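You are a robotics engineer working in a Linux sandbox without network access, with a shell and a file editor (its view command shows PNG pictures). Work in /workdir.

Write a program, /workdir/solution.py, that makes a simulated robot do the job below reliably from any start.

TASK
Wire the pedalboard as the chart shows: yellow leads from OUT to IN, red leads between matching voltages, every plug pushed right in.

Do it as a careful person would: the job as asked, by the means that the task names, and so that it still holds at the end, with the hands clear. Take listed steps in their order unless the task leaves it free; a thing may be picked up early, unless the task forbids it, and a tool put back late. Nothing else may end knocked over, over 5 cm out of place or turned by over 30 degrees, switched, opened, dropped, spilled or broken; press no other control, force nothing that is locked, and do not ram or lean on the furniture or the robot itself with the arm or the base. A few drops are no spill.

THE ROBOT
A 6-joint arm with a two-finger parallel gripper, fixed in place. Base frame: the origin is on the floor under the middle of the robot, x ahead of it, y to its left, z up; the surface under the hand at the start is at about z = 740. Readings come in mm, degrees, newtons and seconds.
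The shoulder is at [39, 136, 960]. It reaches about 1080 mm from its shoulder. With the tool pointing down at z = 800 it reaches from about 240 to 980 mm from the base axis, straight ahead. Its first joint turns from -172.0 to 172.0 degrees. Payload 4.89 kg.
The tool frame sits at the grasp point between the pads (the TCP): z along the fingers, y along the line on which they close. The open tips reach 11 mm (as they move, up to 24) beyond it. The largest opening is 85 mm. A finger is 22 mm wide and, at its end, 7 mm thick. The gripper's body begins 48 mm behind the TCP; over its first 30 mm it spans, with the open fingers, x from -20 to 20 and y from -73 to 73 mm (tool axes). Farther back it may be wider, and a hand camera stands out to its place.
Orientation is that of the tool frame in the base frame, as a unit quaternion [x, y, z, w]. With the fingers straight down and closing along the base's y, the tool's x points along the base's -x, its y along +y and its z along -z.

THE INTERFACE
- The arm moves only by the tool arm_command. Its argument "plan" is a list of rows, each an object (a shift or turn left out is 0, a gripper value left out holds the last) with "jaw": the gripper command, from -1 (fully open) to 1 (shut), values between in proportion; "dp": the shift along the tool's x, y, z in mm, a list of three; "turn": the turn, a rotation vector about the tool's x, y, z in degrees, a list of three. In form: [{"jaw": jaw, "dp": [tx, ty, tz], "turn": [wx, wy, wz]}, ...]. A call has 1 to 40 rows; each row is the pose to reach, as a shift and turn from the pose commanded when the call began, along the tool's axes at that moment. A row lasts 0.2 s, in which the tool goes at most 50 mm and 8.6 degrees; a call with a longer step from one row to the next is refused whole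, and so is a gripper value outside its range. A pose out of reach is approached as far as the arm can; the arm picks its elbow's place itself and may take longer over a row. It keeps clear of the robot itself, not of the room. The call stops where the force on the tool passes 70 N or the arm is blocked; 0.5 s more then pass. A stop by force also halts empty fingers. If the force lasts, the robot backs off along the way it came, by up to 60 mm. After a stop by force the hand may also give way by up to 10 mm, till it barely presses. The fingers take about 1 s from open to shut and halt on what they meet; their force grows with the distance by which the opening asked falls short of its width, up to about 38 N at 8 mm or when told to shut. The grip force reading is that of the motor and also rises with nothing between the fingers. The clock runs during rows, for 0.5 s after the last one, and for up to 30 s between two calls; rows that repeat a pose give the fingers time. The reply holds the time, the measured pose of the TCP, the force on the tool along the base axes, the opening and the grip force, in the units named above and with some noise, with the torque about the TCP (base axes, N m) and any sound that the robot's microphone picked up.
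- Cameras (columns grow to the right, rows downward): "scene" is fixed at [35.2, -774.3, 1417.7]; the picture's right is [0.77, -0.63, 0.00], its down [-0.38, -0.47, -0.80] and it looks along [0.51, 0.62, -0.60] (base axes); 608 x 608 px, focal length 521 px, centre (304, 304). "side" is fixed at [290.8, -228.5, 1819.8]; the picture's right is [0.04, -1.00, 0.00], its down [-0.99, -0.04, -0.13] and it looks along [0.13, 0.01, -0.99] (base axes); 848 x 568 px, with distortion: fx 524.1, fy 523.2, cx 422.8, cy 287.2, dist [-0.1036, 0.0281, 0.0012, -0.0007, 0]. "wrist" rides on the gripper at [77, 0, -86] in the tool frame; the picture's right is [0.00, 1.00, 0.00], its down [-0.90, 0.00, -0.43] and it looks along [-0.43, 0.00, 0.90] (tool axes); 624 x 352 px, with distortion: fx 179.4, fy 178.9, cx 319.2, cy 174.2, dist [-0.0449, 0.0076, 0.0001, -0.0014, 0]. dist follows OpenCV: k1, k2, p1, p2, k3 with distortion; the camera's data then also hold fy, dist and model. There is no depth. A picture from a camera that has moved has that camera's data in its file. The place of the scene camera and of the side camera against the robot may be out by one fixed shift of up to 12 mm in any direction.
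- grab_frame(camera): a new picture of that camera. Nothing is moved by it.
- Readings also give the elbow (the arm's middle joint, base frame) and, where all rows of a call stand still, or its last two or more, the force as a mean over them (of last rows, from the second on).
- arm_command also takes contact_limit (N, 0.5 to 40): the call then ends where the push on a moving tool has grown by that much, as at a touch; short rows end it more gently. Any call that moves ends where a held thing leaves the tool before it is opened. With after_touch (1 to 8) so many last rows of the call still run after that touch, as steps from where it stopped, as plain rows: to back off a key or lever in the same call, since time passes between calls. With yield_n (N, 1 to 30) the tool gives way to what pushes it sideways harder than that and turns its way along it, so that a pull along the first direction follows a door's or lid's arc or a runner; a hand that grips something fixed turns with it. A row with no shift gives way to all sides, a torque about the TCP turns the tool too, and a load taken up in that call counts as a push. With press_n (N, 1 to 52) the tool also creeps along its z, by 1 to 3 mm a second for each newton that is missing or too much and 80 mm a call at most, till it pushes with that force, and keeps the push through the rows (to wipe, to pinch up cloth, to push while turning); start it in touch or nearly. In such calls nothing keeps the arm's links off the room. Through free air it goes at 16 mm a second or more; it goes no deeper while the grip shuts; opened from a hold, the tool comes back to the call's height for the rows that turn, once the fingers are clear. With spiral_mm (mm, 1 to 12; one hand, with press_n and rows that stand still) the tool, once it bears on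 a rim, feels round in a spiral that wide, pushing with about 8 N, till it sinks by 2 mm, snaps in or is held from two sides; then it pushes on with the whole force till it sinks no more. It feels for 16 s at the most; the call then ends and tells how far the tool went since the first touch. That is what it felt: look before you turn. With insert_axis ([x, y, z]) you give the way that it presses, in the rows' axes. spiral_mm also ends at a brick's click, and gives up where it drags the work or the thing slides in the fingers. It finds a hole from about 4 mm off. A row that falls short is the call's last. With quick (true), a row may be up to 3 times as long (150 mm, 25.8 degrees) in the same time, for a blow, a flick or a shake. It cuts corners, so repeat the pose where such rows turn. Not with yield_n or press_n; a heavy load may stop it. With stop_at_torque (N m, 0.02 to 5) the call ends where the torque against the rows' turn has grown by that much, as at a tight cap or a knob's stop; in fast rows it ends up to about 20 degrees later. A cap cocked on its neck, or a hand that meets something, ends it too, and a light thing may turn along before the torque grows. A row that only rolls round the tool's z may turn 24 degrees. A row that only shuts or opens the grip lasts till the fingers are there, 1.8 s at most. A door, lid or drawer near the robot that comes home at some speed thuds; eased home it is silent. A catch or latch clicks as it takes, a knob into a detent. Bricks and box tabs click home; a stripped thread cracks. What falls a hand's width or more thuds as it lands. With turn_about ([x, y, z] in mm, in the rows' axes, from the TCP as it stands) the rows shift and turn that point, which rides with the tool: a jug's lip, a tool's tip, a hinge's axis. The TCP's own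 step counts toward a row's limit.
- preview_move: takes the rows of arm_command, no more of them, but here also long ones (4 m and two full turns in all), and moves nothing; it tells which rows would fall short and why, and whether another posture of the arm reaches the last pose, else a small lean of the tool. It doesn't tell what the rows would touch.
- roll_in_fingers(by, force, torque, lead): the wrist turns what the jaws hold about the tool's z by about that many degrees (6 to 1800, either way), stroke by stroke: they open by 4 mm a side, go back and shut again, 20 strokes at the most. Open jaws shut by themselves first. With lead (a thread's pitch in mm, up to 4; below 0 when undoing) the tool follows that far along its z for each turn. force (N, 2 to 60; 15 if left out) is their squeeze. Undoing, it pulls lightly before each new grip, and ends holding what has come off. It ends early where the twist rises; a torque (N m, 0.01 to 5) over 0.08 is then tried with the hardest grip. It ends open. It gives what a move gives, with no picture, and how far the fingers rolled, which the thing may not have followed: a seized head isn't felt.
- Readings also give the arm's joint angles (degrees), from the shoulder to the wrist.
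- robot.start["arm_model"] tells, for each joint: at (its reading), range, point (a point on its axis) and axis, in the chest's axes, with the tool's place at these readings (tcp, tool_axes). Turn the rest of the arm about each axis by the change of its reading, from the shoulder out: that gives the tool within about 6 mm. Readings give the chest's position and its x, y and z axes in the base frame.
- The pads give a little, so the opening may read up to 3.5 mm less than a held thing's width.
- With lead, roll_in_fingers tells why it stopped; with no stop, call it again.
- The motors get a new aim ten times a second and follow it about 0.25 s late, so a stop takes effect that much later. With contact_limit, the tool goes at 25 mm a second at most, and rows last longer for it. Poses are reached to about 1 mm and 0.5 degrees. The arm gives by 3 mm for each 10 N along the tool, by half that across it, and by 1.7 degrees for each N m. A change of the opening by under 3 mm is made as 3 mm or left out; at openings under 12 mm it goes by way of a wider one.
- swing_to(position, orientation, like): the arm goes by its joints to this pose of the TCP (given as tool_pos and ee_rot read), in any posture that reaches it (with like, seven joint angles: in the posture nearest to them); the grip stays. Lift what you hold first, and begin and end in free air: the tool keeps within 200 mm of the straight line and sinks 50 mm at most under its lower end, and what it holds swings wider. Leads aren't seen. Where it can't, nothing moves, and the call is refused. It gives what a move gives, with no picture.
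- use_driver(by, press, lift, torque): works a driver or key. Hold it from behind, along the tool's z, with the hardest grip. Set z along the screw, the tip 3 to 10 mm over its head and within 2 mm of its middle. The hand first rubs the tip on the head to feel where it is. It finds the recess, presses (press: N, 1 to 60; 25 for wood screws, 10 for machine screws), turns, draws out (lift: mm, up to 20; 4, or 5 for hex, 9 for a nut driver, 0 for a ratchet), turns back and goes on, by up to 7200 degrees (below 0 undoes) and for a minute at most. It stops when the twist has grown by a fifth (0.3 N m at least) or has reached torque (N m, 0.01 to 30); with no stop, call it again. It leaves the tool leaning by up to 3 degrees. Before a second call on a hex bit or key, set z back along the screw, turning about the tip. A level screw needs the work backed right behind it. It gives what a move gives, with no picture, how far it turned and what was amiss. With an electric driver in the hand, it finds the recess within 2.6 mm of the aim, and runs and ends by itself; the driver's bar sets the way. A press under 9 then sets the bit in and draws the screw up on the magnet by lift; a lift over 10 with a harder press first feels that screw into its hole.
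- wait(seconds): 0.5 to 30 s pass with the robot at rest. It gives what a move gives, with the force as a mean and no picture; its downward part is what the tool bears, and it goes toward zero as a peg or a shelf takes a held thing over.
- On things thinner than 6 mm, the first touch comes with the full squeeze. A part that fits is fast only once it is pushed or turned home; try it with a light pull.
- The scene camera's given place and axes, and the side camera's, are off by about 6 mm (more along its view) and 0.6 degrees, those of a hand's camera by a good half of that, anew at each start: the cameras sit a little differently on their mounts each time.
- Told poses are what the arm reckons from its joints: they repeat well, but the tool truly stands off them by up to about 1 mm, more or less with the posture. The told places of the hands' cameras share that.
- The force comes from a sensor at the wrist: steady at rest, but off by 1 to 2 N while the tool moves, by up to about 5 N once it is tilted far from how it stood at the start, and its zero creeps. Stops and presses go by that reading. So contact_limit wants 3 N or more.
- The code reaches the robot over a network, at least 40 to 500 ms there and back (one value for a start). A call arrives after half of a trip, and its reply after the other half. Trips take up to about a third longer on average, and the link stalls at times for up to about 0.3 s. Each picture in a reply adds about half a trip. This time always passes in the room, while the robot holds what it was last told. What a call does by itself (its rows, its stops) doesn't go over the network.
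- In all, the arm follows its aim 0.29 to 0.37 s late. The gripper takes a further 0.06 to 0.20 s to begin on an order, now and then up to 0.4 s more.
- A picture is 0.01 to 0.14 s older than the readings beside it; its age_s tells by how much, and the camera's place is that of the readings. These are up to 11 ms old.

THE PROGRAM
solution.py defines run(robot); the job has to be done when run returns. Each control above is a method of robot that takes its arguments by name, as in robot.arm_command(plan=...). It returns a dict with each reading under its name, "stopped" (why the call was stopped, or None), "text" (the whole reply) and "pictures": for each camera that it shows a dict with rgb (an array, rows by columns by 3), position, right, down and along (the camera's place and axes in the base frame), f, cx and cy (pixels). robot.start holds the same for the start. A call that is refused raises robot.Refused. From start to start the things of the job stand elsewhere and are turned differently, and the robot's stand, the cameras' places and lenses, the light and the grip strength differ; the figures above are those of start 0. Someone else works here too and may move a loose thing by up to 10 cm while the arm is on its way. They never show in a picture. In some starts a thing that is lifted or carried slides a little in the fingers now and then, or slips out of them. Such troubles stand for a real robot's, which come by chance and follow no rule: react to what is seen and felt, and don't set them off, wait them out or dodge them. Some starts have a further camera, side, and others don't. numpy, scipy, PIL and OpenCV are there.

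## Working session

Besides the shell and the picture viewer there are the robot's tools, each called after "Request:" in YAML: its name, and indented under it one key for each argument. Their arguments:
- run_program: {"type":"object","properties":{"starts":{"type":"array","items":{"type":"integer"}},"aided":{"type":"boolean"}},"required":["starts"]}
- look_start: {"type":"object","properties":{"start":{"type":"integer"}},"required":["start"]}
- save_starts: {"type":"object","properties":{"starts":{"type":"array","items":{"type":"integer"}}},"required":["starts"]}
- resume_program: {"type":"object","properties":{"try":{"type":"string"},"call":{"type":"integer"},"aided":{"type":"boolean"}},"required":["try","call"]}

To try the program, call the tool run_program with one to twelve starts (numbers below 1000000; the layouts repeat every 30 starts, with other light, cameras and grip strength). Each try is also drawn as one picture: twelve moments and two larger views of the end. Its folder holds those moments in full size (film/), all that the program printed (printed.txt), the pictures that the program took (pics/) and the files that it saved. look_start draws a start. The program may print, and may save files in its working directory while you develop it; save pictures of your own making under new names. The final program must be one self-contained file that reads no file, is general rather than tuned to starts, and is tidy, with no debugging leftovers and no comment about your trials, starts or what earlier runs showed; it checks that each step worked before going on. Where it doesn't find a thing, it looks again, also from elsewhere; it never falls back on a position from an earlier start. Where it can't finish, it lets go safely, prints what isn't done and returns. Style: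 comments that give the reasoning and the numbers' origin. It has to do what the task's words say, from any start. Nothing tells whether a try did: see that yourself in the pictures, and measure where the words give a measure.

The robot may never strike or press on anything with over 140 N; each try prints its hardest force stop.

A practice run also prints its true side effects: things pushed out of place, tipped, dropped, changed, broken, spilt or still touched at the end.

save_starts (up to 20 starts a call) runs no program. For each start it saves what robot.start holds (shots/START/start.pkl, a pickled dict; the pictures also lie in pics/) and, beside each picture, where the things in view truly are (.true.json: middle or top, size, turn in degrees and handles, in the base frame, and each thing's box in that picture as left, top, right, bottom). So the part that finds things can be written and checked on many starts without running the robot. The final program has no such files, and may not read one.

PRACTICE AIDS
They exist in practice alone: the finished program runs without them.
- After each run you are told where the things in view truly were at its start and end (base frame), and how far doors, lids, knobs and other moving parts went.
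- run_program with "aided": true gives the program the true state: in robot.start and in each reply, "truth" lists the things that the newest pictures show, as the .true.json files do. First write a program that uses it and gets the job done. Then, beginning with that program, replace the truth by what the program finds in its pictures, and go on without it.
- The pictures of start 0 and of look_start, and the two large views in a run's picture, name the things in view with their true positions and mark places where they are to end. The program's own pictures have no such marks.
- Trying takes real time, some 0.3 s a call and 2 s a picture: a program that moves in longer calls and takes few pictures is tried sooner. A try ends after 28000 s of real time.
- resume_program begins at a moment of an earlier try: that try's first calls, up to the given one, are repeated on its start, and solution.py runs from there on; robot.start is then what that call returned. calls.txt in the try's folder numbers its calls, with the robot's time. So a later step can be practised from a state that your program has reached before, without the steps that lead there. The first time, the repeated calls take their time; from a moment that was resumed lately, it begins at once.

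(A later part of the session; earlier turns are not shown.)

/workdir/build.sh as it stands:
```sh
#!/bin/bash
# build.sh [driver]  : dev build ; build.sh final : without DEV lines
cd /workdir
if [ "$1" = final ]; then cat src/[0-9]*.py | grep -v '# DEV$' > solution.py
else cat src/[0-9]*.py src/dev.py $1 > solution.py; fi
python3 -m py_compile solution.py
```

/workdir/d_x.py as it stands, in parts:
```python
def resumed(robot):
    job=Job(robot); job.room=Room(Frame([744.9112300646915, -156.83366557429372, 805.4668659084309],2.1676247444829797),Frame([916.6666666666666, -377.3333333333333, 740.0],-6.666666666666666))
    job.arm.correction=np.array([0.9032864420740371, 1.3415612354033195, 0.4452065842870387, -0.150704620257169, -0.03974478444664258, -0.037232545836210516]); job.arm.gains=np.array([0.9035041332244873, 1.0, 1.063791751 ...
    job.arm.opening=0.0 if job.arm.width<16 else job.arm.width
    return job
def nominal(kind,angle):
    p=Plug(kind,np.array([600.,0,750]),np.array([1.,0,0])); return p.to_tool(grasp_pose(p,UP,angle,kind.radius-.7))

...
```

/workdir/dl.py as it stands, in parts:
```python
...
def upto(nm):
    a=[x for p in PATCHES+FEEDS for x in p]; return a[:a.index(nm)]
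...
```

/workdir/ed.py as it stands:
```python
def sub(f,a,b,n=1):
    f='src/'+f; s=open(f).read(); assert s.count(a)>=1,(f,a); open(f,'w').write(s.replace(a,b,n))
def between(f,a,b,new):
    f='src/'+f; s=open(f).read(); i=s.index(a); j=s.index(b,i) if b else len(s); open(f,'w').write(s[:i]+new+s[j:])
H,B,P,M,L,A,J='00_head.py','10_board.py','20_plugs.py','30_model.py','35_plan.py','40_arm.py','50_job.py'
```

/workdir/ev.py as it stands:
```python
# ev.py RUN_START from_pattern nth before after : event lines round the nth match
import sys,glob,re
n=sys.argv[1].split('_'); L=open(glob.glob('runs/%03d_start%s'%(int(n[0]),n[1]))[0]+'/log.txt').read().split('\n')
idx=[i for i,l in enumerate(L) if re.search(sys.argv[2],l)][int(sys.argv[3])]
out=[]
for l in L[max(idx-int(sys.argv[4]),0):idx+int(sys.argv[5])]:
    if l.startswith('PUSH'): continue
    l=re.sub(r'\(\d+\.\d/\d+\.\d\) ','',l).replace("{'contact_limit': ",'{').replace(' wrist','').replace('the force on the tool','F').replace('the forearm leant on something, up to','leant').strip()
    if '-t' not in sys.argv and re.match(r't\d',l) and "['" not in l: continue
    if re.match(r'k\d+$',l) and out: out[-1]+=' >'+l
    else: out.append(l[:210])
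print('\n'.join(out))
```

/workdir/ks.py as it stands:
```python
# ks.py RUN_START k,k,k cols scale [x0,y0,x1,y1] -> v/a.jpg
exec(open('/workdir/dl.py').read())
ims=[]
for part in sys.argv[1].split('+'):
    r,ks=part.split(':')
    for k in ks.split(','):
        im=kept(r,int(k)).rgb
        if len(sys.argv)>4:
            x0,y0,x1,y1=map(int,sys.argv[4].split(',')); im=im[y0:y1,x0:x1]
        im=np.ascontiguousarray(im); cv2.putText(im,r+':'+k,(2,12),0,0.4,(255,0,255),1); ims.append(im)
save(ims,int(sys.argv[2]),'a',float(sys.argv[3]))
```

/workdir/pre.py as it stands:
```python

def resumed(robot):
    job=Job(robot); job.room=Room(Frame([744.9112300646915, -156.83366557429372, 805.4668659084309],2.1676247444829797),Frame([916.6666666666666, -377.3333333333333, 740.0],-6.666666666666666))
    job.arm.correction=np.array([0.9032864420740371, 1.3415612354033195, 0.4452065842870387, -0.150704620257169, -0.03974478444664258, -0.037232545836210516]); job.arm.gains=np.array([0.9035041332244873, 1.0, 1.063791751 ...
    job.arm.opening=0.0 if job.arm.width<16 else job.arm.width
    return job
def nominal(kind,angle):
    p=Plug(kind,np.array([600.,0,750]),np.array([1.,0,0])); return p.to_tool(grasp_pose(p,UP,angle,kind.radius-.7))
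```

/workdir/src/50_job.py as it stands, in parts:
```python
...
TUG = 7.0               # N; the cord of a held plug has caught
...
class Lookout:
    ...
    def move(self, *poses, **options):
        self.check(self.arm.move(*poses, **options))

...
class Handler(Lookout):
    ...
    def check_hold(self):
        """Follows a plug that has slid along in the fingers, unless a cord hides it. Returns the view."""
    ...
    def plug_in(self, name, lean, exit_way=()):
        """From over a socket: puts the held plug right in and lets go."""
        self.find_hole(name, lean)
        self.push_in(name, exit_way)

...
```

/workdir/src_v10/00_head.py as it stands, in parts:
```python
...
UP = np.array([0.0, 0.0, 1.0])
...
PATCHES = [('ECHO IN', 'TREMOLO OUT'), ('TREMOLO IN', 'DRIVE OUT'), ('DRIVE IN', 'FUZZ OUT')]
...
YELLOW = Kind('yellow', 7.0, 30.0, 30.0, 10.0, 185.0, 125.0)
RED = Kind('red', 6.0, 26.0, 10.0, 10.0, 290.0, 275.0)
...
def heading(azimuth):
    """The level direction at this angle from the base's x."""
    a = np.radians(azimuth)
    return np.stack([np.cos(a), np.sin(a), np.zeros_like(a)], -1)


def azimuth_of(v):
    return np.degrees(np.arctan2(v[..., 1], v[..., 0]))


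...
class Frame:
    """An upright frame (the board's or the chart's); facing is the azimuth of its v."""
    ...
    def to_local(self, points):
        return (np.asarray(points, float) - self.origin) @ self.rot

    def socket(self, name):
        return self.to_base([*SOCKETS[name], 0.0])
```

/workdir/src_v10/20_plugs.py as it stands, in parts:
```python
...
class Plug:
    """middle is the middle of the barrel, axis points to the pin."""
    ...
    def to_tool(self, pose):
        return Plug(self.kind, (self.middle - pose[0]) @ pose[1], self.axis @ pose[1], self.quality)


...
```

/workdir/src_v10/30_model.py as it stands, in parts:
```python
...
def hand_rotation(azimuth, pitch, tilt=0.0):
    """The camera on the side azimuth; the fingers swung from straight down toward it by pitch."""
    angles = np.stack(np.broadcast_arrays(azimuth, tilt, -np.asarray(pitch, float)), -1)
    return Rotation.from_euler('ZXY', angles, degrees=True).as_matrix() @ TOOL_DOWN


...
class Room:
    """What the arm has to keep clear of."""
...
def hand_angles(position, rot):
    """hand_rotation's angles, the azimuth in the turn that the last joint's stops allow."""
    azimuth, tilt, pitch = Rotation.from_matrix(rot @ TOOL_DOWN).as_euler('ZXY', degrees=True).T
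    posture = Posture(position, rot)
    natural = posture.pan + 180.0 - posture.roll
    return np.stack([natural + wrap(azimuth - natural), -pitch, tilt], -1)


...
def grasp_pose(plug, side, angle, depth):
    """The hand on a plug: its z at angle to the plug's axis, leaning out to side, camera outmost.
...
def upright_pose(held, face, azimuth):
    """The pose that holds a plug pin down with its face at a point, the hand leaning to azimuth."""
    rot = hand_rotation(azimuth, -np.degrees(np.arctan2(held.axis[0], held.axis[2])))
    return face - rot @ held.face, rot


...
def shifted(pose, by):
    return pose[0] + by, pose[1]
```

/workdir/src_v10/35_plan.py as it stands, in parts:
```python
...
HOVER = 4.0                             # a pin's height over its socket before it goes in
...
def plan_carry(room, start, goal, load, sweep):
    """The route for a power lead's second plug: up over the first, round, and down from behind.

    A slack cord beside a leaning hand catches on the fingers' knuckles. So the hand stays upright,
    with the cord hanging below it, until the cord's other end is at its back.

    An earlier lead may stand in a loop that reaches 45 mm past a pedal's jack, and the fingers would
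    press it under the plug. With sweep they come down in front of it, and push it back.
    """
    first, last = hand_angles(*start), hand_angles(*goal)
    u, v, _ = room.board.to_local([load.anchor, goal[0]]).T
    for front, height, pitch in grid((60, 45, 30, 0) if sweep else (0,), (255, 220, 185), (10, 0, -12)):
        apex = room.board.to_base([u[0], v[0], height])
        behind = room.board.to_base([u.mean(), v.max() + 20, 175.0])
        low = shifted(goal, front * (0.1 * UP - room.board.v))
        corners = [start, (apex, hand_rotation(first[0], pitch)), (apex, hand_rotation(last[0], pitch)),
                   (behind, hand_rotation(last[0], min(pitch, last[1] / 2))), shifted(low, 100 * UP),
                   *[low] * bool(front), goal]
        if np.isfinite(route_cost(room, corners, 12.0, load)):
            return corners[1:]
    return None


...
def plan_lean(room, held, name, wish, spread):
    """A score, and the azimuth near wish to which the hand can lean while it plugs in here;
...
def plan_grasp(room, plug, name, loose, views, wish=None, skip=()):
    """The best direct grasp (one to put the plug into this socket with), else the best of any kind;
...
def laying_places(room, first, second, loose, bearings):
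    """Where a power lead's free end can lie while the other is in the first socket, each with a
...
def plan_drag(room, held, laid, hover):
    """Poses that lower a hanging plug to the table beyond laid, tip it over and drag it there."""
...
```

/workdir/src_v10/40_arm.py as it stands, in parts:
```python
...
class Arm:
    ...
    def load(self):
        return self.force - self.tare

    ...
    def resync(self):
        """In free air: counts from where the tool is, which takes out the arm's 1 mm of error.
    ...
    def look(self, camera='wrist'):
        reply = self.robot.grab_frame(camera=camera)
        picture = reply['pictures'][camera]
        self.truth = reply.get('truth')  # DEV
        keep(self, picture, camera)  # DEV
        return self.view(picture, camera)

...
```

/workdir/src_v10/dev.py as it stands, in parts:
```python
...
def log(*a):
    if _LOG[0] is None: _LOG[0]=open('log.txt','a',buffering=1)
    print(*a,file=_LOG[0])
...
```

```bash
cd /workdir; grep -v "^   t" runs/039_start1232/log.txt | cut -c1-120 | tr '\n' ';'; python3 ks.py 39_1232:1,4,5,6,7,8,9,10,11 3 2.3 200,90,440,250
```

```text
   k001 wrist;   k002 scene;   k003 wrist;HOLD 1.125 ;   k004 wrist;   k005 wrist;   k006 wrist;   k007 wrist;   k008 wrist;PROBE 0 0 1.2 [ 0.2  0.7 -2.4] [-0.5  0.4  6.9];PUSH 1.9 [-1.3  0.4 13.4] False;PUSH 3.0 [-1.   0.3 17.1] False;   k009 wrist;HOLD 0.375 ;   k010 wrist;STANDING TREMOLO DC 0 -4.625 -0.1 0.97 ;PRESS 7.6 0.0;PUSH 0.1 [-1.2  0.9  7.8] False;PUSH 0.4 [-1.1  1.  15.6] False;PUSH 4.3 [ 0.3  0.4 16.2] True;FELT 1.5;   k011 wrist;STANDING TREMOLO DC 0 -0.625 -0.2 0.97 ;   k012 wrist;(1104, 1656, 3)
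```

View /workdir/v/a.jpg

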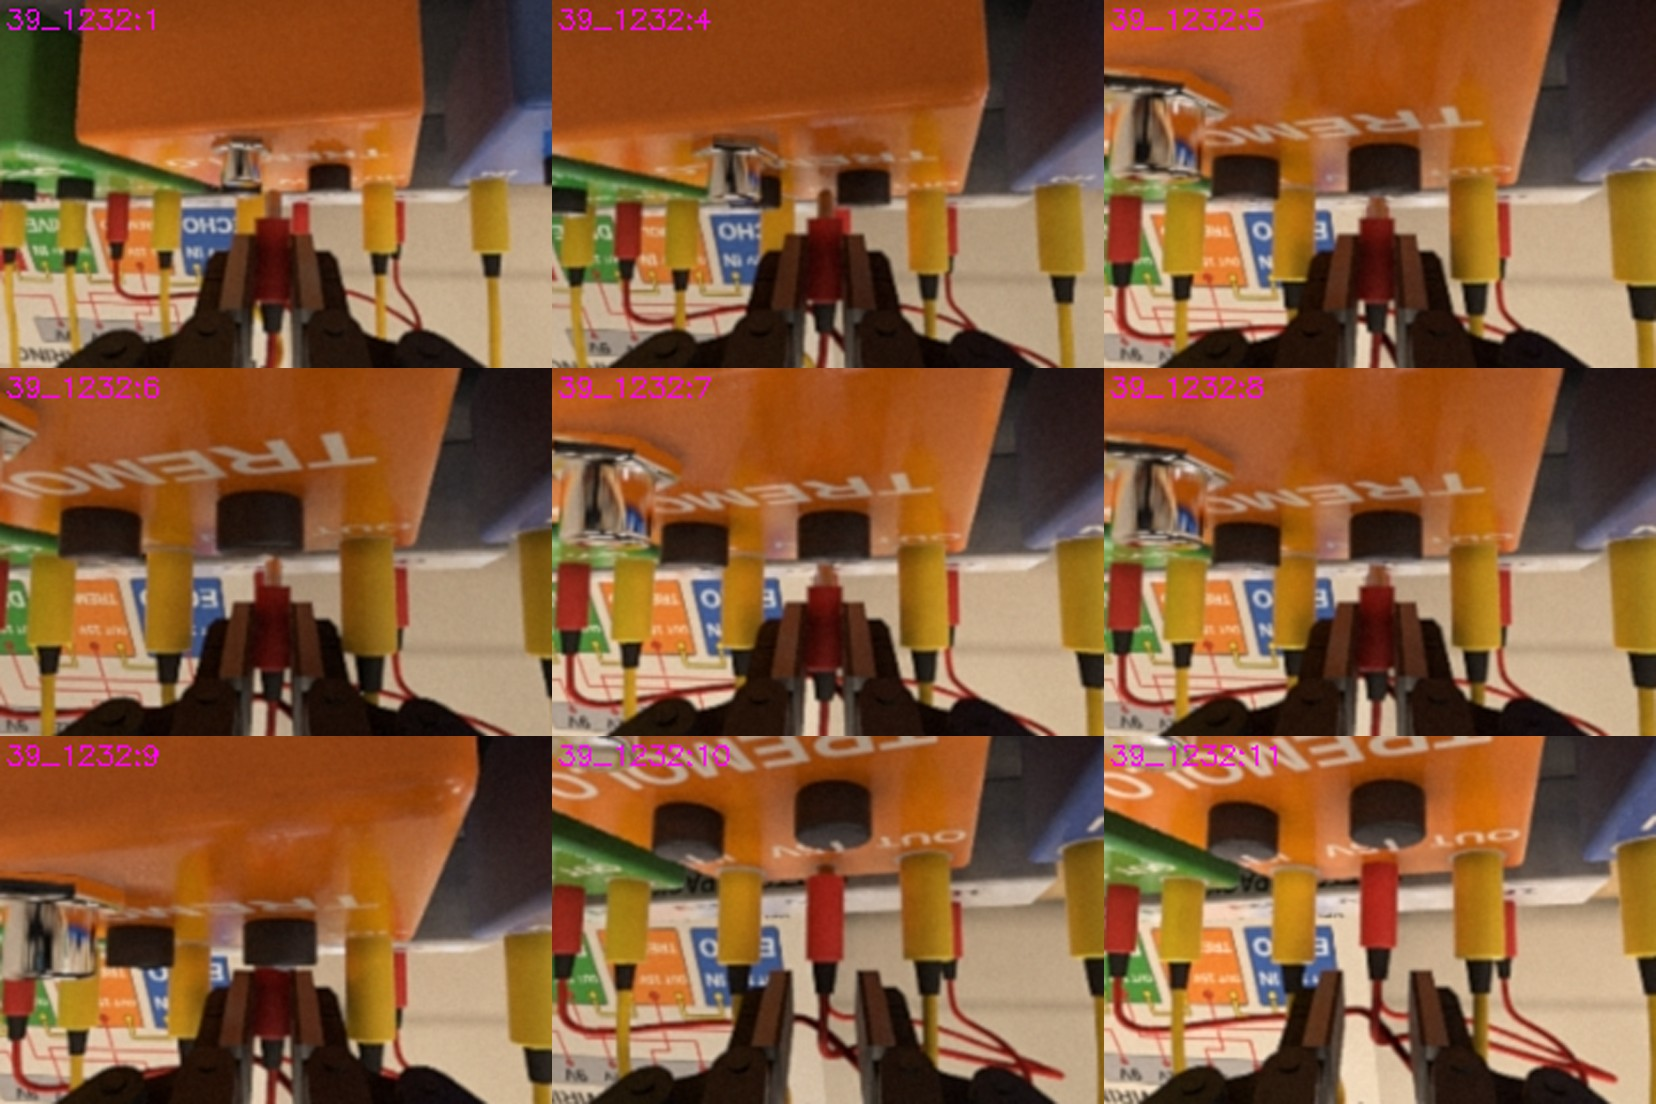

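```bash
cd /workdir && cat > d_body.py <<'E'
def run(robot):
    job=resumed(robot); room=job.room; arm=job.arm; name='TREMOLO DC'
    for p in PATCHES:
        for n in p: room.seated[n]=YELLOW
    for n in ('18V','DRIVE DC','15V'): room.seated[n]=RED
    job.held=nominal(RED,58.); arm.resync(); lean=hand_angles(*arm.pose)[0]
    arm.look(); arm.look('scene')
    goal=shifted(arm.pose,-60*(0.1*UP-room.board.v))
    job.move(goal,step=20.,contact_limit=TUG); job.move(goal,settle=2); arm.look(); arm.look('scene')
E
cat pre.py d_body.py > d_x.py; ./build.sh d_x.py; ls runs/039_start1232/ runs/039_start1232/pics | head -40; sed -n 309,316p runs/039_start1232/calls.txt
```

```text
runs/039_start1232/:
calls.txt
film
film.png
k001.pkl
k002.pkl
k003.pkl
k004.pkl
k005.pkl
k006.pkl
k007.pkl
k008.pkl
k009.pkl
k010.pkl
k011.pkl
k012.pkl
log.txt
pics
printed.txt
solution.py

runs/039_start1232/pics:
360_wrist.json
360_wrist.png
361_scene.json
361_scene.png
362_wrist.json
362_wrist.png
364_wrist.json
364_wrist.png
366_wrist.json
366_wrist.png
368_wrist.json
368_wrist.png
370_wrist.json
370_wrist.png
372_wrist.json
372_wrist.png
378_wrist.json
378_wrist.png
309 661.1 s arm_command
310 669.3 s arm_command
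311 674.2 s arm_command
312 674.6 s grab_frame
313 675.1 s grab_frame
314 675.7 s grab_frame
315 677.7 s arm_command
316 678.0 s grab_frame
```

Request:
resume_program:
  try: "038_start1232"
  call: 311

```text
start 1232: the program ran to its end; ended at 682 s after 6 calls; force stops 0; side effects: wk power lead2 a is still touched; picture: runs/040_start1232/film.png
truly, at the start (base frame, mm): yellow patch lead middle [574.0, -564.0, 744.0]; yellow patch plug middle [578.0, -481.0, 747.0], turned 2.0 degrees; yellow patch plug middle [618.0, -494.0, 747.0], turned 145.0 degrees; yellow patch lead middle [693.0, -537.0, 744.0]; yellow patch plug middle [663.0, -459.0, 747.0], turned 27.0 degrees; yellow patch plug middle [705.0, -454.0, 747.0], turned 170.0 degrees; yellow patch lead middle [811.0, -560.0, 744.0]; yellow patch plug middle [761.0, -494.0, 747.0], turned 42.0 degrees; yellow patch plug middle [800.0, -478.0, 747.0], turned -175.0 degrees; red power lead middle [562.0, 164.0, 742.0]; red power plug middle [529.0, 73.0, 746.0], turned 5.0 degrees; red power plug middle [571.0, 68.0, 746.0], turned 159.0 degrees; red power lead middle [676.0, 233.0, 744.0]; red power plug middle [622.0, 154.0, 746.0], turned 152.0 degrees; red power plug middle [656.0, 138.0, 746.0], turned 158.0 degrees; red power lead middle [721.0, 205.0, 742.0]
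truly, at the end (base frame, mm): yellow patch lead middle [745.0, -51.0, 891.0]; yellow patch plug middle [742.0, -73.0, 811.0], turned -4.0 degrees; yellow patch plug middle [740.0, -28.0, 811.0], turned -8.0 degrees; yellow patch lead middle [745.0, -150.0, 885.0]; yellow patch plug middle [746.0, -179.0, 811.0], turned 11.0 degrees; yellow patch plug middle [744.0, -133.0, 812.0], turned 9.0 degrees; yellow patch lead middle [754.0, -260.0, 891.0]; yellow patch plug middle [750.0, -284.0, 811.0], turned 8.0 degrees; yellow patch plug middle [748.0, -239.0, 811.0], turned 8.0 degrees; red power lead middle [562.0, 164.0, 742.0]; red power plug middle [571.0, 68.0, 746.0], turned 159.0 degrees; red power lead middle [792.0, -65.0, 839.0]; red power plug middle [744.0, -103.0, 831.0], turned 134.0 degrees; red power plug middle [821.0, -123.0, 819.0], turned -89.0 degrees; red power lead middle [769.0, -113.0, 844.0]; red power plug middle [747.0, -209.0, 819.0], turned 159.0 degrees
```

```bash
cd /workdir; cat runs/040_start1232/log.txt | cut -c1-140; python3 ks.py 40_1232:1,3+39_1232:1+38_1232:73 2 2.3 150,60,490,280
```

```text
   k001 wrist
   k002 scene
   t679 (35.8/0.1) 4r {'contact_limit': 7.0} p [723.6, -98.3, 843.2] F [1.0, -2.4, 1.4] w 12.0 e0.7/0.00 
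   t680 (3.3/0.0) 3r  p [723.6, -98.3, 843.2] F [1.0, -2.4, 1.4] w 12.0 e0.7/0.00 
   k003 wrist
   k004 scene
(1012, 1564, 3)
```

View /workdir/v/a.jpg

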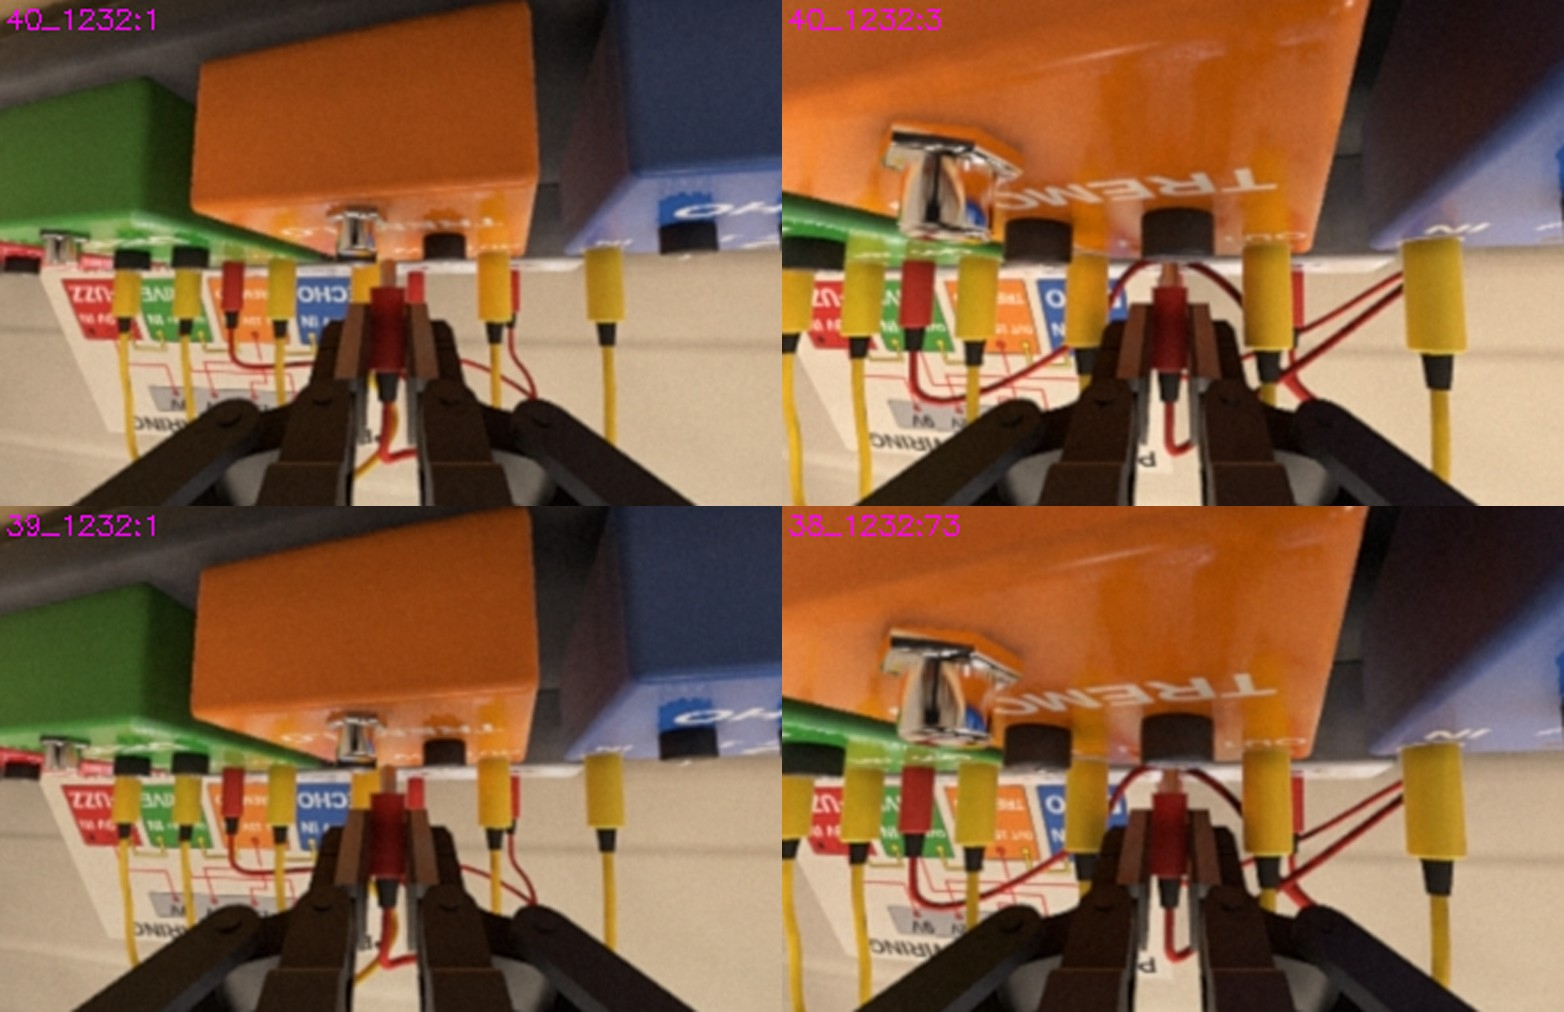

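```bash
cd /workdir && cat > d_body.py <<'E'
def run(robot):
    job=resumed(robot); room=job.room; arm=job.arm; name='TREMOLO DC'
    for p in PATCHES:
        for n in p: room.seated[n]=YELLOW
    for n in ('18V','DRIVE DC','15V'): room.seated[n]=RED
    job.held=nominal(RED,58.); lean=hand_angles(*arm.pose)[0]; v=room.board.v
    goal=shifted(arm.pose,-60*(0.1*UP-v))
    for pose in (shifted(goal,-30*v),shifted(goal,8*UP),goal):
        job.move(pose,step=20.,contact_limit=TUG); arm.look()
    job.move(goal,settle=2); job.check_hold(); job.plug_in(name,lean)
E
cat pre.py d_body.py > d_x.py; ./build.sh d_x.py; grep -h -A1 "^   k.*wrist" runs/038_start*/log.txt | grep -c HOLD; python3 - <<'E'
import glob,re
import numpy as np
o=[]
for d in glob.glob('/workdir/runs/03[58]_start*'):
    L=open(d+'/log.txt').read().split('\n')
    for i,l in enumerate(L):
        if l.startswith('HOLD') and "contact_limit': 7.0" in L[i-3] and l.split()[1]!='None' and 'w 12' in L[i-2]: o.append(float(l.split()[1]))
print(len(o),np.percentile(o,[0,5,25,50,75,95,100]))
E
```

```text
386
48 [-1.625  -0.7875 -0.1875  0.125   0.625   1.5375  1.875 ]
```

Request:
resume_program:
  try: "038_start1232"
  call: 311

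```text
start 1232: the program ran to its end; ended at 715 s after 27 calls; force stops 0; side effects: none; picture: runs/041_start1232/film.png
truly, at the start (base frame, mm): yellow patch lead middle [574.0, -564.0, 744.0]; yellow patch plug middle [578.0, -481.0, 747.0], turned 2.0 degrees; yellow patch plug middle [618.0, -494.0, 747.0], turned 145.0 degrees; yellow patch lead middle [693.0, -537.0, 744.0]; yellow patch plug middle [663.0, -459.0, 747.0], turned 27.0 degrees; yellow patch plug middle [705.0, -454.0, 747.0], turned 170.0 degrees; yellow patch lead middle [811.0, -560.0, 744.0]; yellow patch plug middle [761.0, -494.0, 747.0], turned 42.0 degrees; yellow patch plug middle [800.0, -478.0, 747.0], turned -175.0 degrees; red power lead middle [562.0, 164.0, 742.0]; red power plug middle [529.0, 73.0, 746.0], turned 5.0 degrees; red power plug middle [571.0, 68.0, 746.0], turned 159.0 degrees; red power lead middle [676.0, 233.0, 744.0]; red power plug middle [622.0, 154.0, 746.0], turned 152.0 degrees; red power plug middle [656.0, 138.0, 746.0], turned 158.0 degrees; red power lead middle [721.0, 205.0, 742.0]
truly, at the end (base frame, mm): yellow patch lead middle [745.0, -51.0, 891.0]; yellow patch plug middle [742.0, -73.0, 811.0], turned -4.0 degrees; yellow patch plug middle [740.0, -28.0, 811.0], turned -8.0 degrees; yellow patch lead middle [745.0, -149.0, 885.0]; yellow patch plug middle [746.0, -179.0, 811.0], turned 11.0 degrees; yellow patch plug middle [744.0, -133.0, 812.0], turned 9.0 degrees; yellow patch lead middle [754.0, -260.0, 891.0]; yellow patch plug middle [750.0, -284.0, 811.0], turned 8.0 degrees; yellow patch plug middle [748.0, -239.0, 811.0], turned 8.0 degrees; red power lead middle [562.0, 164.0, 742.0]; red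 power plug middle [529.0, 73.0, 746.0], turned 5.0 degrees; red power plug middle [571.0, 68.0, 746.0], turned 159.0 degrees; red power lead middle [799.0, -62.0, 862.0]; red power plug middle [743.0, -103.0, 819.0], turned 136.0 degrees; red power plug middle [821.0, -123.0, 819.0], turned -89.0 degrees; red power lead middle [772.0, -104.0, 856.0]
```

```bash
cd /workdir && grep -v "^   t" runs/041_start1232/log.txt | cut -c1-120 | tr '\n' ';'; python3 ks.py 41_1232:1,2,3,4,5,6 3 2 200,90,440,250
```

```text
   k001 wrist;   k002 wrist;   k003 wrist;   k004 wrist;HOLD 1.625 ;PROBE 0 0 1.5 [-0.3  0.7 -3.1] [-2.2  1.3  7.9];PUSH 1.8 [-0.4  0.5 13.1] False;PUSH 2.6 [-2.2  1.5 16.5] False;   k005 wrist;HOLD 0.125 ;   k006 wrist;STANDING TREMOLO DC 0 -4.375 -0.0 0.99 ;PRESS 7.6 0.0;PUSH 0.0 [-1.5  1.2  9.5] False;PUSH 0.1 [-1.2  1.  15.7] False;PUSH 4.3 [ 0.8  0.1 15.5] True;FELT 1.7;   k007 wrist;STANDING TREMOLO DC 0 -0.375 -0.3 1.0 ;(640, 1440, 3)
```

View /workdir/v/a.jpg

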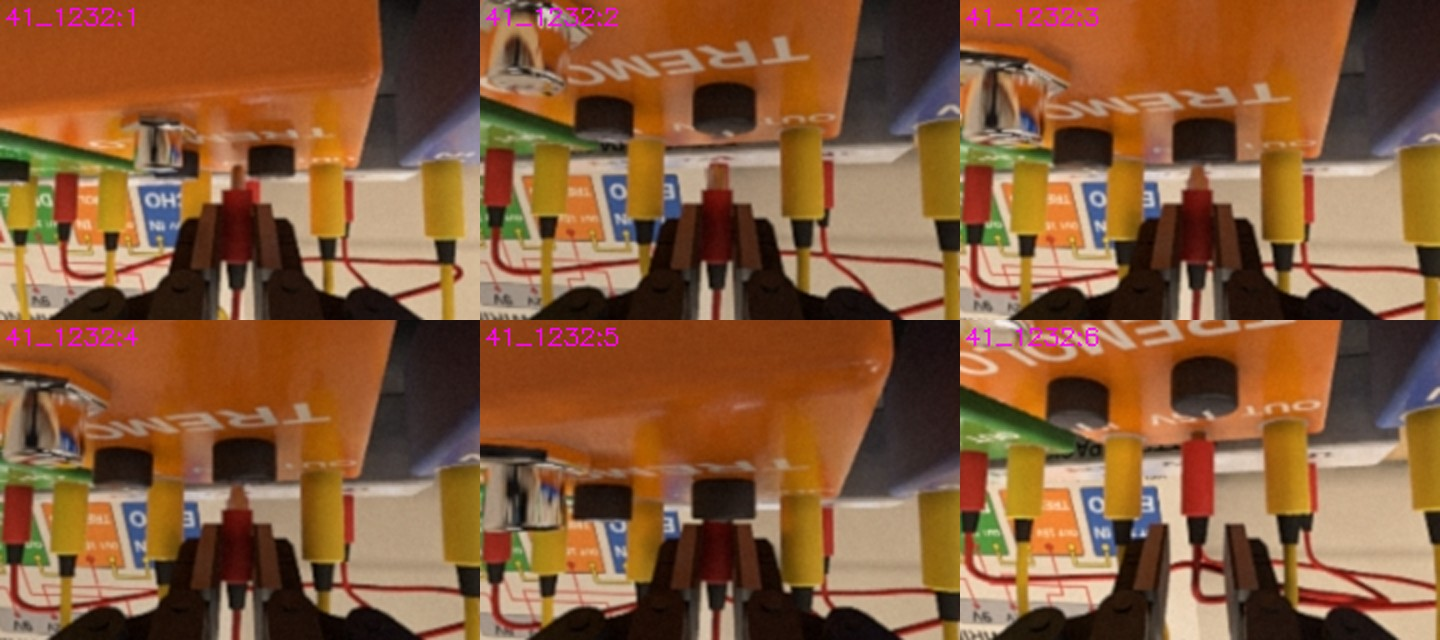

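```bash
cd /workdir && cat > e1.py <<'E'
from ed import *
sub(L,"""    press it under the plug. With sweep they come down in front of it, and push it back.
""","""    press it under the plug. With sweep they come down in front of it, and push it back. The loop
    folds the way that it is rubbed, so past the knobs they go low, and then rise toward the jack.
""")
sub(L,"""        corners = [start, (apex, hand_rotation(first[0], pitch)), (apex, hand_rotation(last[0], pitch)),
                   (behind, hand_rotation(last[0], min(pitch, last[1] / 2))), shifted(low, 100 * UP),
                   *[low] * bool(front), goal]
""","""        sweeping = [low, shifted(goal, -min(front, 30) * room.board.v), shifted(goal, 8 * UP)] if front else []
        corners = [start, (apex, hand_rotation(first[0], pitch)), (apex, hand_rotation(last[0], pitch)),
                   (behind, hand_rotation(last[0], min(pitch, last[1] / 2))), shifted(low, 100 * UP), *sweeping, goal]
""")
E
python3 e1.py; for d in runs/03[1358]_start*; do echo -n "${d##*start} "; grep "^LAY" $d/log.txt | tail -1 | sed 's/LAY//; s/-59.5 //; s/ el0 q1.00//' | tr '\n' ' '; done; echo; python3 t45.py 'FUZZ DC' 035,038
```

```text
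111  (277 228 az309) 125  (-32 284 az31) 134  (311 -17 az247) 61  (-110 210 az56) 62  (-113 205 az58) 64  (-116 200 az59) 68  (-11 295 az25) 71  (-120 193 az61) 86  (-117 199 az59) 88  (324 22 az257) 1200  (-119 195 az61) 1203  (322 14 az255) 1206  (292 207 az303) 1207  (-117 199 az59) 1209  (-120 194 az61) 1210  (-121 192 az61) 1212  (-119 194 az61) 1213  (325 127 az282) 1215  (-113 205 az58) 1216  (289 211 az304) 1217  (-123 188 az62) 1218  (307 -26 az244) 1219  (-17 292 az26) 1220  (-112 207 az57) 1222  (-115 201 az59) 1223  (318 1 az251) 1224  (308 -24 az245) 1225  (323 18 az256) 1227  (-117 198 az60) 1229  (322 14 az255) 1243  (-111 209 az57) 1230  (-119 196 az60) 1231  (-110 210 az56) 1232  (-113 205 az58) 1234  (-116 200 az59) 1235  (322 16 az255) 1237  (-116 200 az59) 1238  (20 307 az17) 1241  (-120 192 az61) 1244  (311 -17 az247) 1246  (317 0 az251) 1251  (277 227 az309) 1256  (322 14 az255) 
(800, 1680, 3)
```

View /workdir/v/a.jpg

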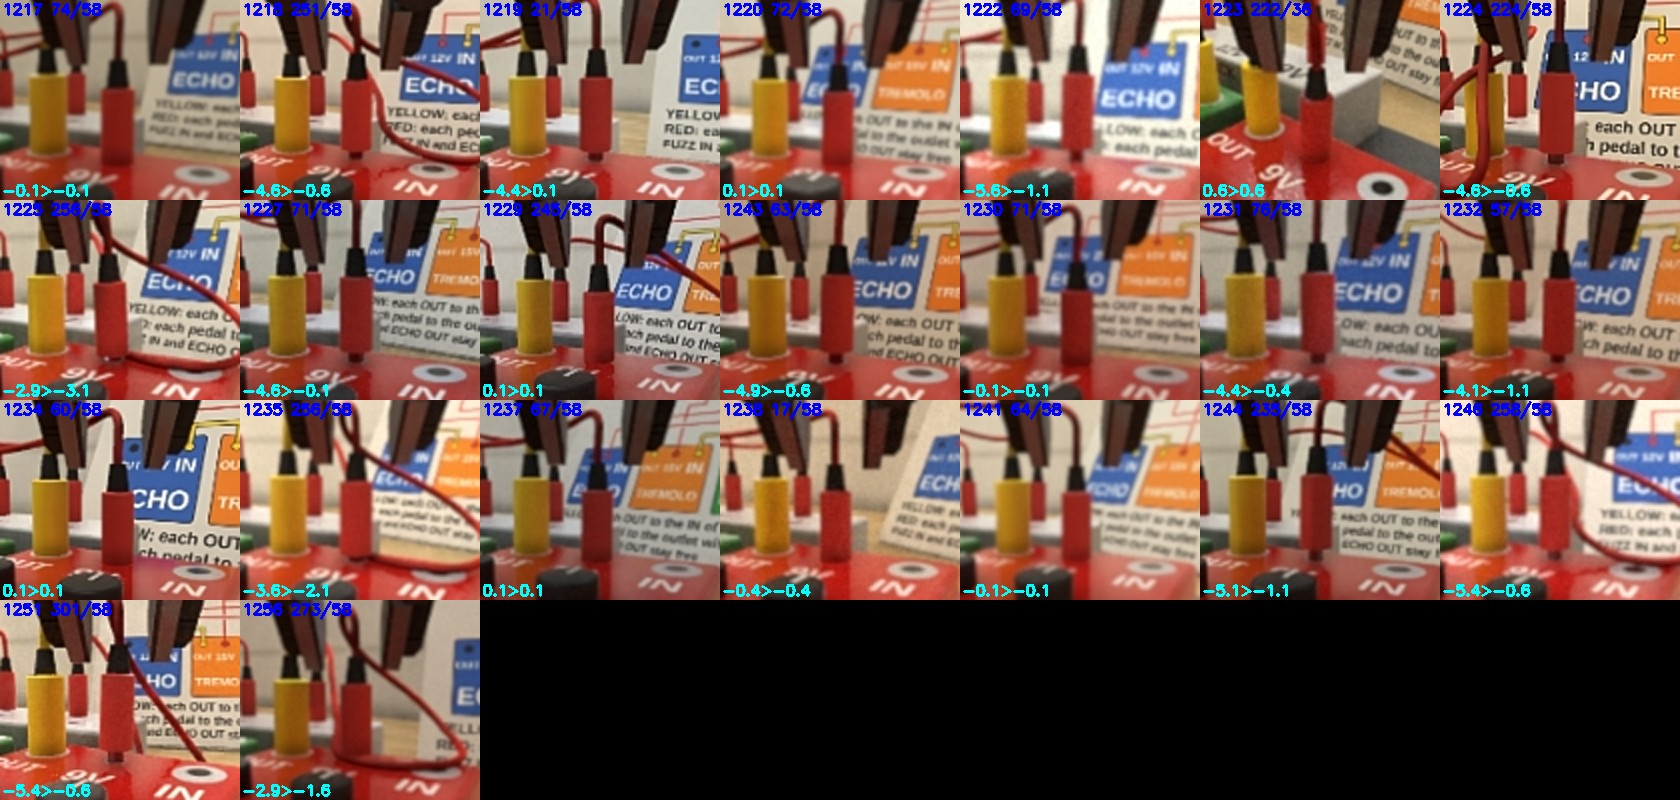

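```bash
cd /workdir && cat > t48.py <<'E'
exec(open('dl.py').read())
Bd=pickle.load(open('boards.pkl','rb'))
def nominal(kind,angle):
    p=Plug(kind,np.array([600.,0,750]),np.array([1.,0,0])); return p.to_tool(grasp_pose(p,UP,angle,kind.radius-.7))
held=nominal(RED,36.)
for s in range(int(sys.argv[1]),30,2):
    o,f,co,cf=Bd[s]; room=Room(Frame(o,f),Frame(co,cf))
    for nm in upto('9V'): room.seated[nm]=YELLOW if any(nm in p for p in PATCHES) else RED
    out={'L':[], 'R':[]}
    for score,laid in laying_places(room,'9V','FUZZ DC',[],np.arange(0.,360.,7.5)):
        lean=plan_lean(room,held,'9V',azimuth_of(-laid.axis),60)
        over=room.board.socket('9V')+(RED.pin+HOVER)*UP
        way=lean and plan_drag(room,held,laid,upright_pose(held,over,lean.azimuth))
        az=(azimuth_of(laid.axis)-f)%360
        out['L' if az<150 else 'R'].append('%d:%.0f%s'%(az,score,'+%.0f'%(0.5*lean.score) if way else 'x' if lean else 'n'))
    print(s,o[:2].round(),round(f),'ch',room.board.to_local(co)[:2].round(),'L',' '.join(out['L'][:4]),'| R',' '.join([x for x in out['R'] if '+' in x][:2]),flush=True)
E
(python3 t48.py 0 > o0.txt & python3 t48.py 1 > o1.txt; wait); sort -n o0.txt o1.txt
```

```text
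0 [ 524. -157.] -1 ch [178. 265.] L 61:11+4 53:10+4 46:8+4 68:-4+4 | R 293:10+4 248:5+3
1 [620. -51.] 10 ch [244. 163.] L 57:10+3 49:8+3 65:6+4 42:1+3 | R 245:7+4 252:7+4
2 [ 751. -155.] 1 ch [226. 162.] L 58:9+4 51:8+4 66:1+4 43:-6x | R 246:8+3 253:8+3
3 [ 767. -101.] 0 ch [244. 161.] L 59:7+4 67:-1+4 52:-5+4 37:-10x | R 247:9+3 255:9+3
4 [ 593. -171.] 1 ch [249. 124.] L 58:11+4 51:7+4 66:2+4 43:-6+4 | R 246:6+3 238:6+3
5 [673. -13.] -9 ch [181. 285.] L 38:11+4 46:4+4 53:3+4 61:2+4 | R 256:11+4 248:11+4
6 [ 665. -192.] -10 ch [217. 269.] L 62:7+4 55:7+4 40:-3+4 47:-4+4 | R 302:11+4 250:8+4
7 [ 617. -173.] 1 ch [158. 219.] L 58:11+4 51:9+4 66:2+4 73:-10+4 | R 246:6+3 238:6+3
8 [697.   3.] 6 ch [250. 188.] L 24:8+3 61:7+4 31:3+4 54:2+4 | R 249:9+4 256:9+4
9 [ 625. -144.] 0 ch [271. 227.] L 59:10+4 52:9+4 45:8+4 67:-0+4 | R 247:7+3 255:7+3
10 [ 540. -208.] 6 ch [293. 157.] L 61:13+4 54:13+4 46:11+4 39:9+4 | R 249:-0+4 271:-3+4
11 [ 708. -104.] 6 ch [168. 223.] L 61:9+4 54:9+4 46:2+4 39:-4+4 | R 249:7+4 256:7+4
12 [ 705. -200.] 0 ch [148. 190.] L 59:1+4 67:-0+4 75:-10+4 | R 247:7+3 255:7+3
13 [ 649. -189.] 3 ch [215. 178.] L 56:11+4 64:9+4 49:3+4 34:-10+4 | R 244:6+4 251:6+4
14 [ 764. -139.] -7 ch [182. 245.] L 59:2+4 66:-1+4 44:-4+4 51:-4+4 | R 246:10+3 254:10+3
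15 [ 713. -213.] 1 ch [219. 220.] L 58:11+4 51:9+4 43:3x 66:1+4 | R 238:7+3 246:7+3
16 [665. -67.] -3 ch [272. 260.] L 63:2+4 55:2+4 40:-3+4 48:-4+4 | R 303:11+4 250:9+4
17 [ 668. -155.] 6 ch [257. 260.] L 61:11+4 54:10+4 46:8+4 39:2+4 | R 294:10+4 249:6+4
18 [732. -96.] 2 ch [262. 263.] L 57:8+4 65:4+4 50:2+4 42:-4+4 | R 297:10+4 245:9+4
19 [609.   5.] 3 ch [318. 255.] L 26:9+3 64:5+4 34:3+4 56:2+4 | R 244:9+4 251:9+4
20 [ 620. -109.] 10 ch [165. 223.] L 57:11+3 49:9+3 65:8+4 72:-10+4 | R 245:6+4 252:5+4
21 [577. -51.] -9 ch [192. 298.] L 61:2+4 46:0+4 53:-3+4 68:-6+4 | R 308:12+4 301:10+4
22 [599. -64.] 2 ch [265. 185.] L 57:8+4 65:4+4 50:2+4 42:-4+4 | R 245:8+4 252:8+4
23 [636. -13.] -4 ch [116. 208.] L 56:1+4 64:1+4 71:-10+4 | R 244:10+4 251:10+4
24 [620. -99.] 4 ch [248. 174.] L 63:9+4 55:8+4 48:-5+4 33:-10x | R 250:7+4 265:1+4
25 [681.   8.] 0 ch [244. 187.] L 45:2+4 59:2+4 67:-2+4 52:-3+4 | R 247:10+3 255:10+3
26 [716. -51.] 8 ch [340. 231.] L 59:9+4 52:8+4 22:2+3 14:-0x | R 239:8+3 247:8+4
27 [ 572. -112.] 6 ch [177. 238.] L 61:11+4 54:10+4 46:8+4 69:-5+4 | R 249:6+4 286:3+4
28 [703. -27.] -1 ch [170. 249.] L 61:2+4 46:-3+4 53:-4+4 68:-6+4 | R 248:10+3 256:10+4
29 [711.   3.] -1 ch [208. 199.] L 46:3+4 61:2+4 53:-3+4 38:-5+4 | R 248:10+3 256:10+4
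```

```bash
cd /workdir && for d in runs/03[1358]_start*; do awk '/^LAY/{l=$0; f=1; next} f&&/^FIT 3/{a=$0; f=0} END{print l, a}' $d/log.txt | grep "LAY (-1" | sed 's/LAY//; s/-59.5 //; s/ el0 q1.00//; s/FIT 3//; s/ el.*/)/' | tr '\n' ';'; done; echo; cat > t49.py <<'E'
exec(open('dl.py').read())
Bd=pickle.load(open('boards.pkl','rb'))
for s in (5,8,12,14,16,19,21,23,25,28,29,2,3):
    o,f,co,cf=Bd[s]; room=Room(Frame(o,f),Frame(co,cf))
    for nm in upto('FUZZ DC'): room.seated[nm]=YELLOW if any(nm in p for p in PATCHES) else RED
    out=[]
    for d in (225,250):
      for turn in (-15,-8,0,8,15,22):
        p=Plug(RED,np.append((room.board.socket('9V')+d*heading(f+58))[:2],room.table+6),heading(f+58+turn))
        g=plan_grasp(room,p,'FUZZ DC',[],[])
        out.append('%3.0f%s'%(g.score,' ' if g.direct else 'i') if g else '  - ')
      out.append('|')
    print('%2d'%s,' '.join(out))
E
python3 t49.py
```

```text
 (-110 210 az56)  (-145 174 -60.8 az68); (-113 205 az58)  (-137 196 -60.2 az57); (-116 200 az59)  (-151 164 -60.1 az71); (-11 295 az25)  (-22 304 -60.3 az27); (-120 193 az61)  (-154 168 -60.3 az66); (-117 199 az59)  (-125 203 -60.9 az65); (-119 195 az61)  (-150 166 -61.0 az71); (-117 199 az59)  (-144 183 -60.2 az66); (-120 194 az61)  (-140 193 -60.9 az65); (-121 192 az61)  (-153 154 -60.3 az74); (-119 194 az61)  (-144 180 -60.5 az68); (-113 205 az58)  (-118 231 -60.8 az53); (-123 188 az62)  (-149 167 -60.6 az69); (-17 292 az26)  (-27 308 -60.3 az17); (-112 207 az57)  (-134 204 -61.3 az62); (-115 201 az59)  (-147 171 -60.4 az68); (-117 198 az60)  (-145 184 -60.6 az63); (-111 209 az57)  (-132 204 -60.7 az60); (-119 196 az60)  (-151 163 -60.3 az72); (-110 210 az56)  (-145 183 -60.8 az65); (-113 205 az58)  (-122 219 -60.1 az55); (-116 200 az59)  (-129 211 -60.3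 az58); (-116 200 az59)  (-147 179 -61.0 az66); (-120 192 az61)  (-143 191 -61.4 az58);
 5  13i  13i  13i   9   13   17  |  13i  13i   8   11   15   17  |
 8  13i   4    7    9   11   17  |  12i  13i   7   10   13   16  |
12   4    4    3   15i  15i  15i |   3    6i  13i  13i  15i  15i |
14  11i  11i   7    9   11   17  |  12i  13i   7   10   14   17  |
16  13i  13i   7    9   11   17  |  13i  13i   7   10   13   17  |
19  15i  15i   7    9   11   17  |  15i  15i   7   10   13   16  |
21  15i  15i   6    9   12   17  |  15i  15i   7   10   13   18  |
23  11i  12i   5    9   12   15  |  13i  13i   7   10   12    9  |
25  13i  13i   6    9   12   17  |  13i  13i   7   10   13   18  |
28  11i  11i   7    9   11   17  |  13i  13i   7   10   13   16  |
29  11i  12i   6    9   12   17  |  13i  13i   7   10   14   18  |
 2   3    7    9   10   12   15  |   8    7    8   10   13   15  |
 3  11i   6    8    6   13i  13i |  11i  13i   7   10   11    8  |
```

```bash
cd /workdir && cat > t50.py <<'E'
import glob,re,numpy as np
R={}
for d in sorted(glob.glob('runs/03[1358]_start*')):
    lay=None;n=0
    L=open(d+'/log.txt').read().split('\n')
    for i,l in enumerate(L):
        m=re.match(r'LAY \((\S+) (\S+) \S+ az(\d+)',l)
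        if m: lay=[float(x) for x in m.groups()]; nm=None
        m=re.match(r'STANDING (\d+V|\w+ DC)',l)
        if m and lay and not nm: nm=m[1]
        m=re.match(r'FIT \d \((\S+) (\S+) \S+ az(\d+)',l)
        if m and lay:
            a=[float(x) for x in m.groups()]; R.setdefault((nm,int(lay[2]//20*20)),[]).append(((a[2]-lay[2]+180)%360-180,np.hypot(a[0]-lay[0],a[1]-lay[1]))); lay=None
for k in sorted(R,key=str):
    a=np.array(R[k]); print(k,len(a),'turn mean %.0f sd %.0f min %.0f max %.0f'%(a[:,0].mean(),a[:,0].std(),a[:,0].min(),a[:,0].max()),'dist %.0f'%a[:,1].mean())
E
python3 t50.py; grep -c "^TURNED" runs/03[1358]_start*/log.txt | grep -v ":0"
```

```text
('15V', 0) 2 turn mean -1 sd 1 min -2 max 0 dist 35
('15V', 20) 12 turn mean -2 sd 7 min -12 max 14 dist 37
('15V', 40) 2 turn mean 2 sd 4 min -2 max 7 dist 30
('15V', 60) 27 turn mean -2 sd 34 min -173 max 13 dist 41
('18V', 0) 2 turn mean -4 sd 16 min -19 max 12 dist 39
('18V', 20) 9 turn mean -21 sd 45 min -120 max 10 dist 78
('18V', 40) 1 turn mean 1 sd 0 min 1 max 1 dist 17
('18V', 60) 11 turn mean 4 sd 4 min -5 max 10 dist 15
('18V', 80) 21 turn mean 5 sd 7 min -11 max 18 dist 16
('9V', 0) 1 turn mean -7 sd 0 min -7 max -7 dist 16
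('9V', 20) 3 turn mean -1 sd 7 min -10 max 6 dist 27
('9V', 240) 12 turn mean -4 sd 15 min -33 max 17 dist 24
('9V', 280) 1 turn mean 0 sd 0 min 0 max 0 dist 12
('9V', 300) 4 turn mean 18 sd 30 min -4 max 70 dist 23
('9V', 40) 13 turn mean 5 sd 6 min -8 max 13 dist 31
('9V', 60) 9 turn mean 6 sd 5 min -3 max 13 dist 35
('ECHO DC', 100) 4 turn mean 4 sd 1 min 2 max 5 dist 43
('ECHO DC', 60) 38 turn mean 4 sd 3 min -9 max 12 dist 34
('ECHO DC', 80) 1 turn mean -6 sd 0 min -6 max -6 dist 57
runs/031_start88/log.txt:1
runs/033_start1210/log.txt:1
runs/035_start1219/log.txt:1
```

```bash
cd /workdir && python3 ev.py 38_1256 '^INSPECT FUZZ DC' 1 8 22 -t | cut -c1-150; grep "^INSPECT FUZZ DC" runs/038_start1256/log.txt; grep -h "^INSPECT" runs/03[358]_start*/log.txt | awk '{v=$(NF-1); if (v=="None") n++; else if (v>4.5) print; t++} END{print t, n}'
```

```text
t1347 15r  p [636.0, -240.2, 892.3] F [-1.1, 1.9, 0.4] w 20.5 e0.7/0.08 >k146
STANDING FUZZ OUT 0 -3.375 -0.5 0.48
STANDING DRIVE IN 0 -2.625 0.3 0.48
STANDING FUZZ DC 0 -6.875 -0.2 0.33
t1352 15r  p [711.2, -315.6, 891.3] F [-2.0, 1.2, 0.5] w 20.5 e1.2/0.18 >k147
STANDING FUZZ OUT 0 -2.125 1.0 0.37
INSPECT FUZZ DC 6.875 2
t1359 22r  p [696.2, -218.1, 987.4] F [-0.5, 1.6, -0.3] w 24.4 e1.0/0.21
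t1365 4r {12.0} p [696.1, -218.1, 874.9] F [-1.9, 2.0, 0.3] w 24.4 e0.9/0.11 >k148
STANDING FUZZ DC 0 -3.375 -0.1 0.55
GRASP 20.4 [188. -36.   0.] 36.0 True
t1367 2r  p [716.7, -214.9, 848.8] F [-0.8, 1.9, -0.2] w 24.4 e0.2/0.09
t1369 4r {8.0} p [724.5, -216.0, 841.0] F [-0.7, 0.0, -0.9] w 23.9 e0.0/0.00 ["stopped in row 4: F changed by as much as was asked; the commanded pose
t1370 2r  p [724.5, -216.7, 841.1] F [-1.2, -0.7, -0.8] w 26.9 e0.7/0.00
t1373 3r {7.0} p [710.1, -217.2, 891.4] F [-0.2, 1.1, -0.5] w 27.1 e0.8/0.00
INSPECT DRIVE DC 1.625 0
t1375 3r  p [710.1, -217.3, 891.4] F [-0.2, 1.2, -0.5] w 27.1 e0.7/0.00
RESYNC [0.1 0.6 0.2]
t1378 7r  p [598.6, -71.5, 1066.5] F [-1.7, 0.6, -0.6] w 27.1 e1.3/0.28 >k149

INSPECT FUZZ DC 3.375 0
INSPECT FUZZ DC 6.875 2
INSPECT DRIVE DC 8.125 2
INSPECT FUZZ DC 5.375 2
INSPECT DRIVE DC 6.875 2
INSPECT DRIVE DC 4.875 2
INSPECT FUZZ DC 6.875 2
498 49
```

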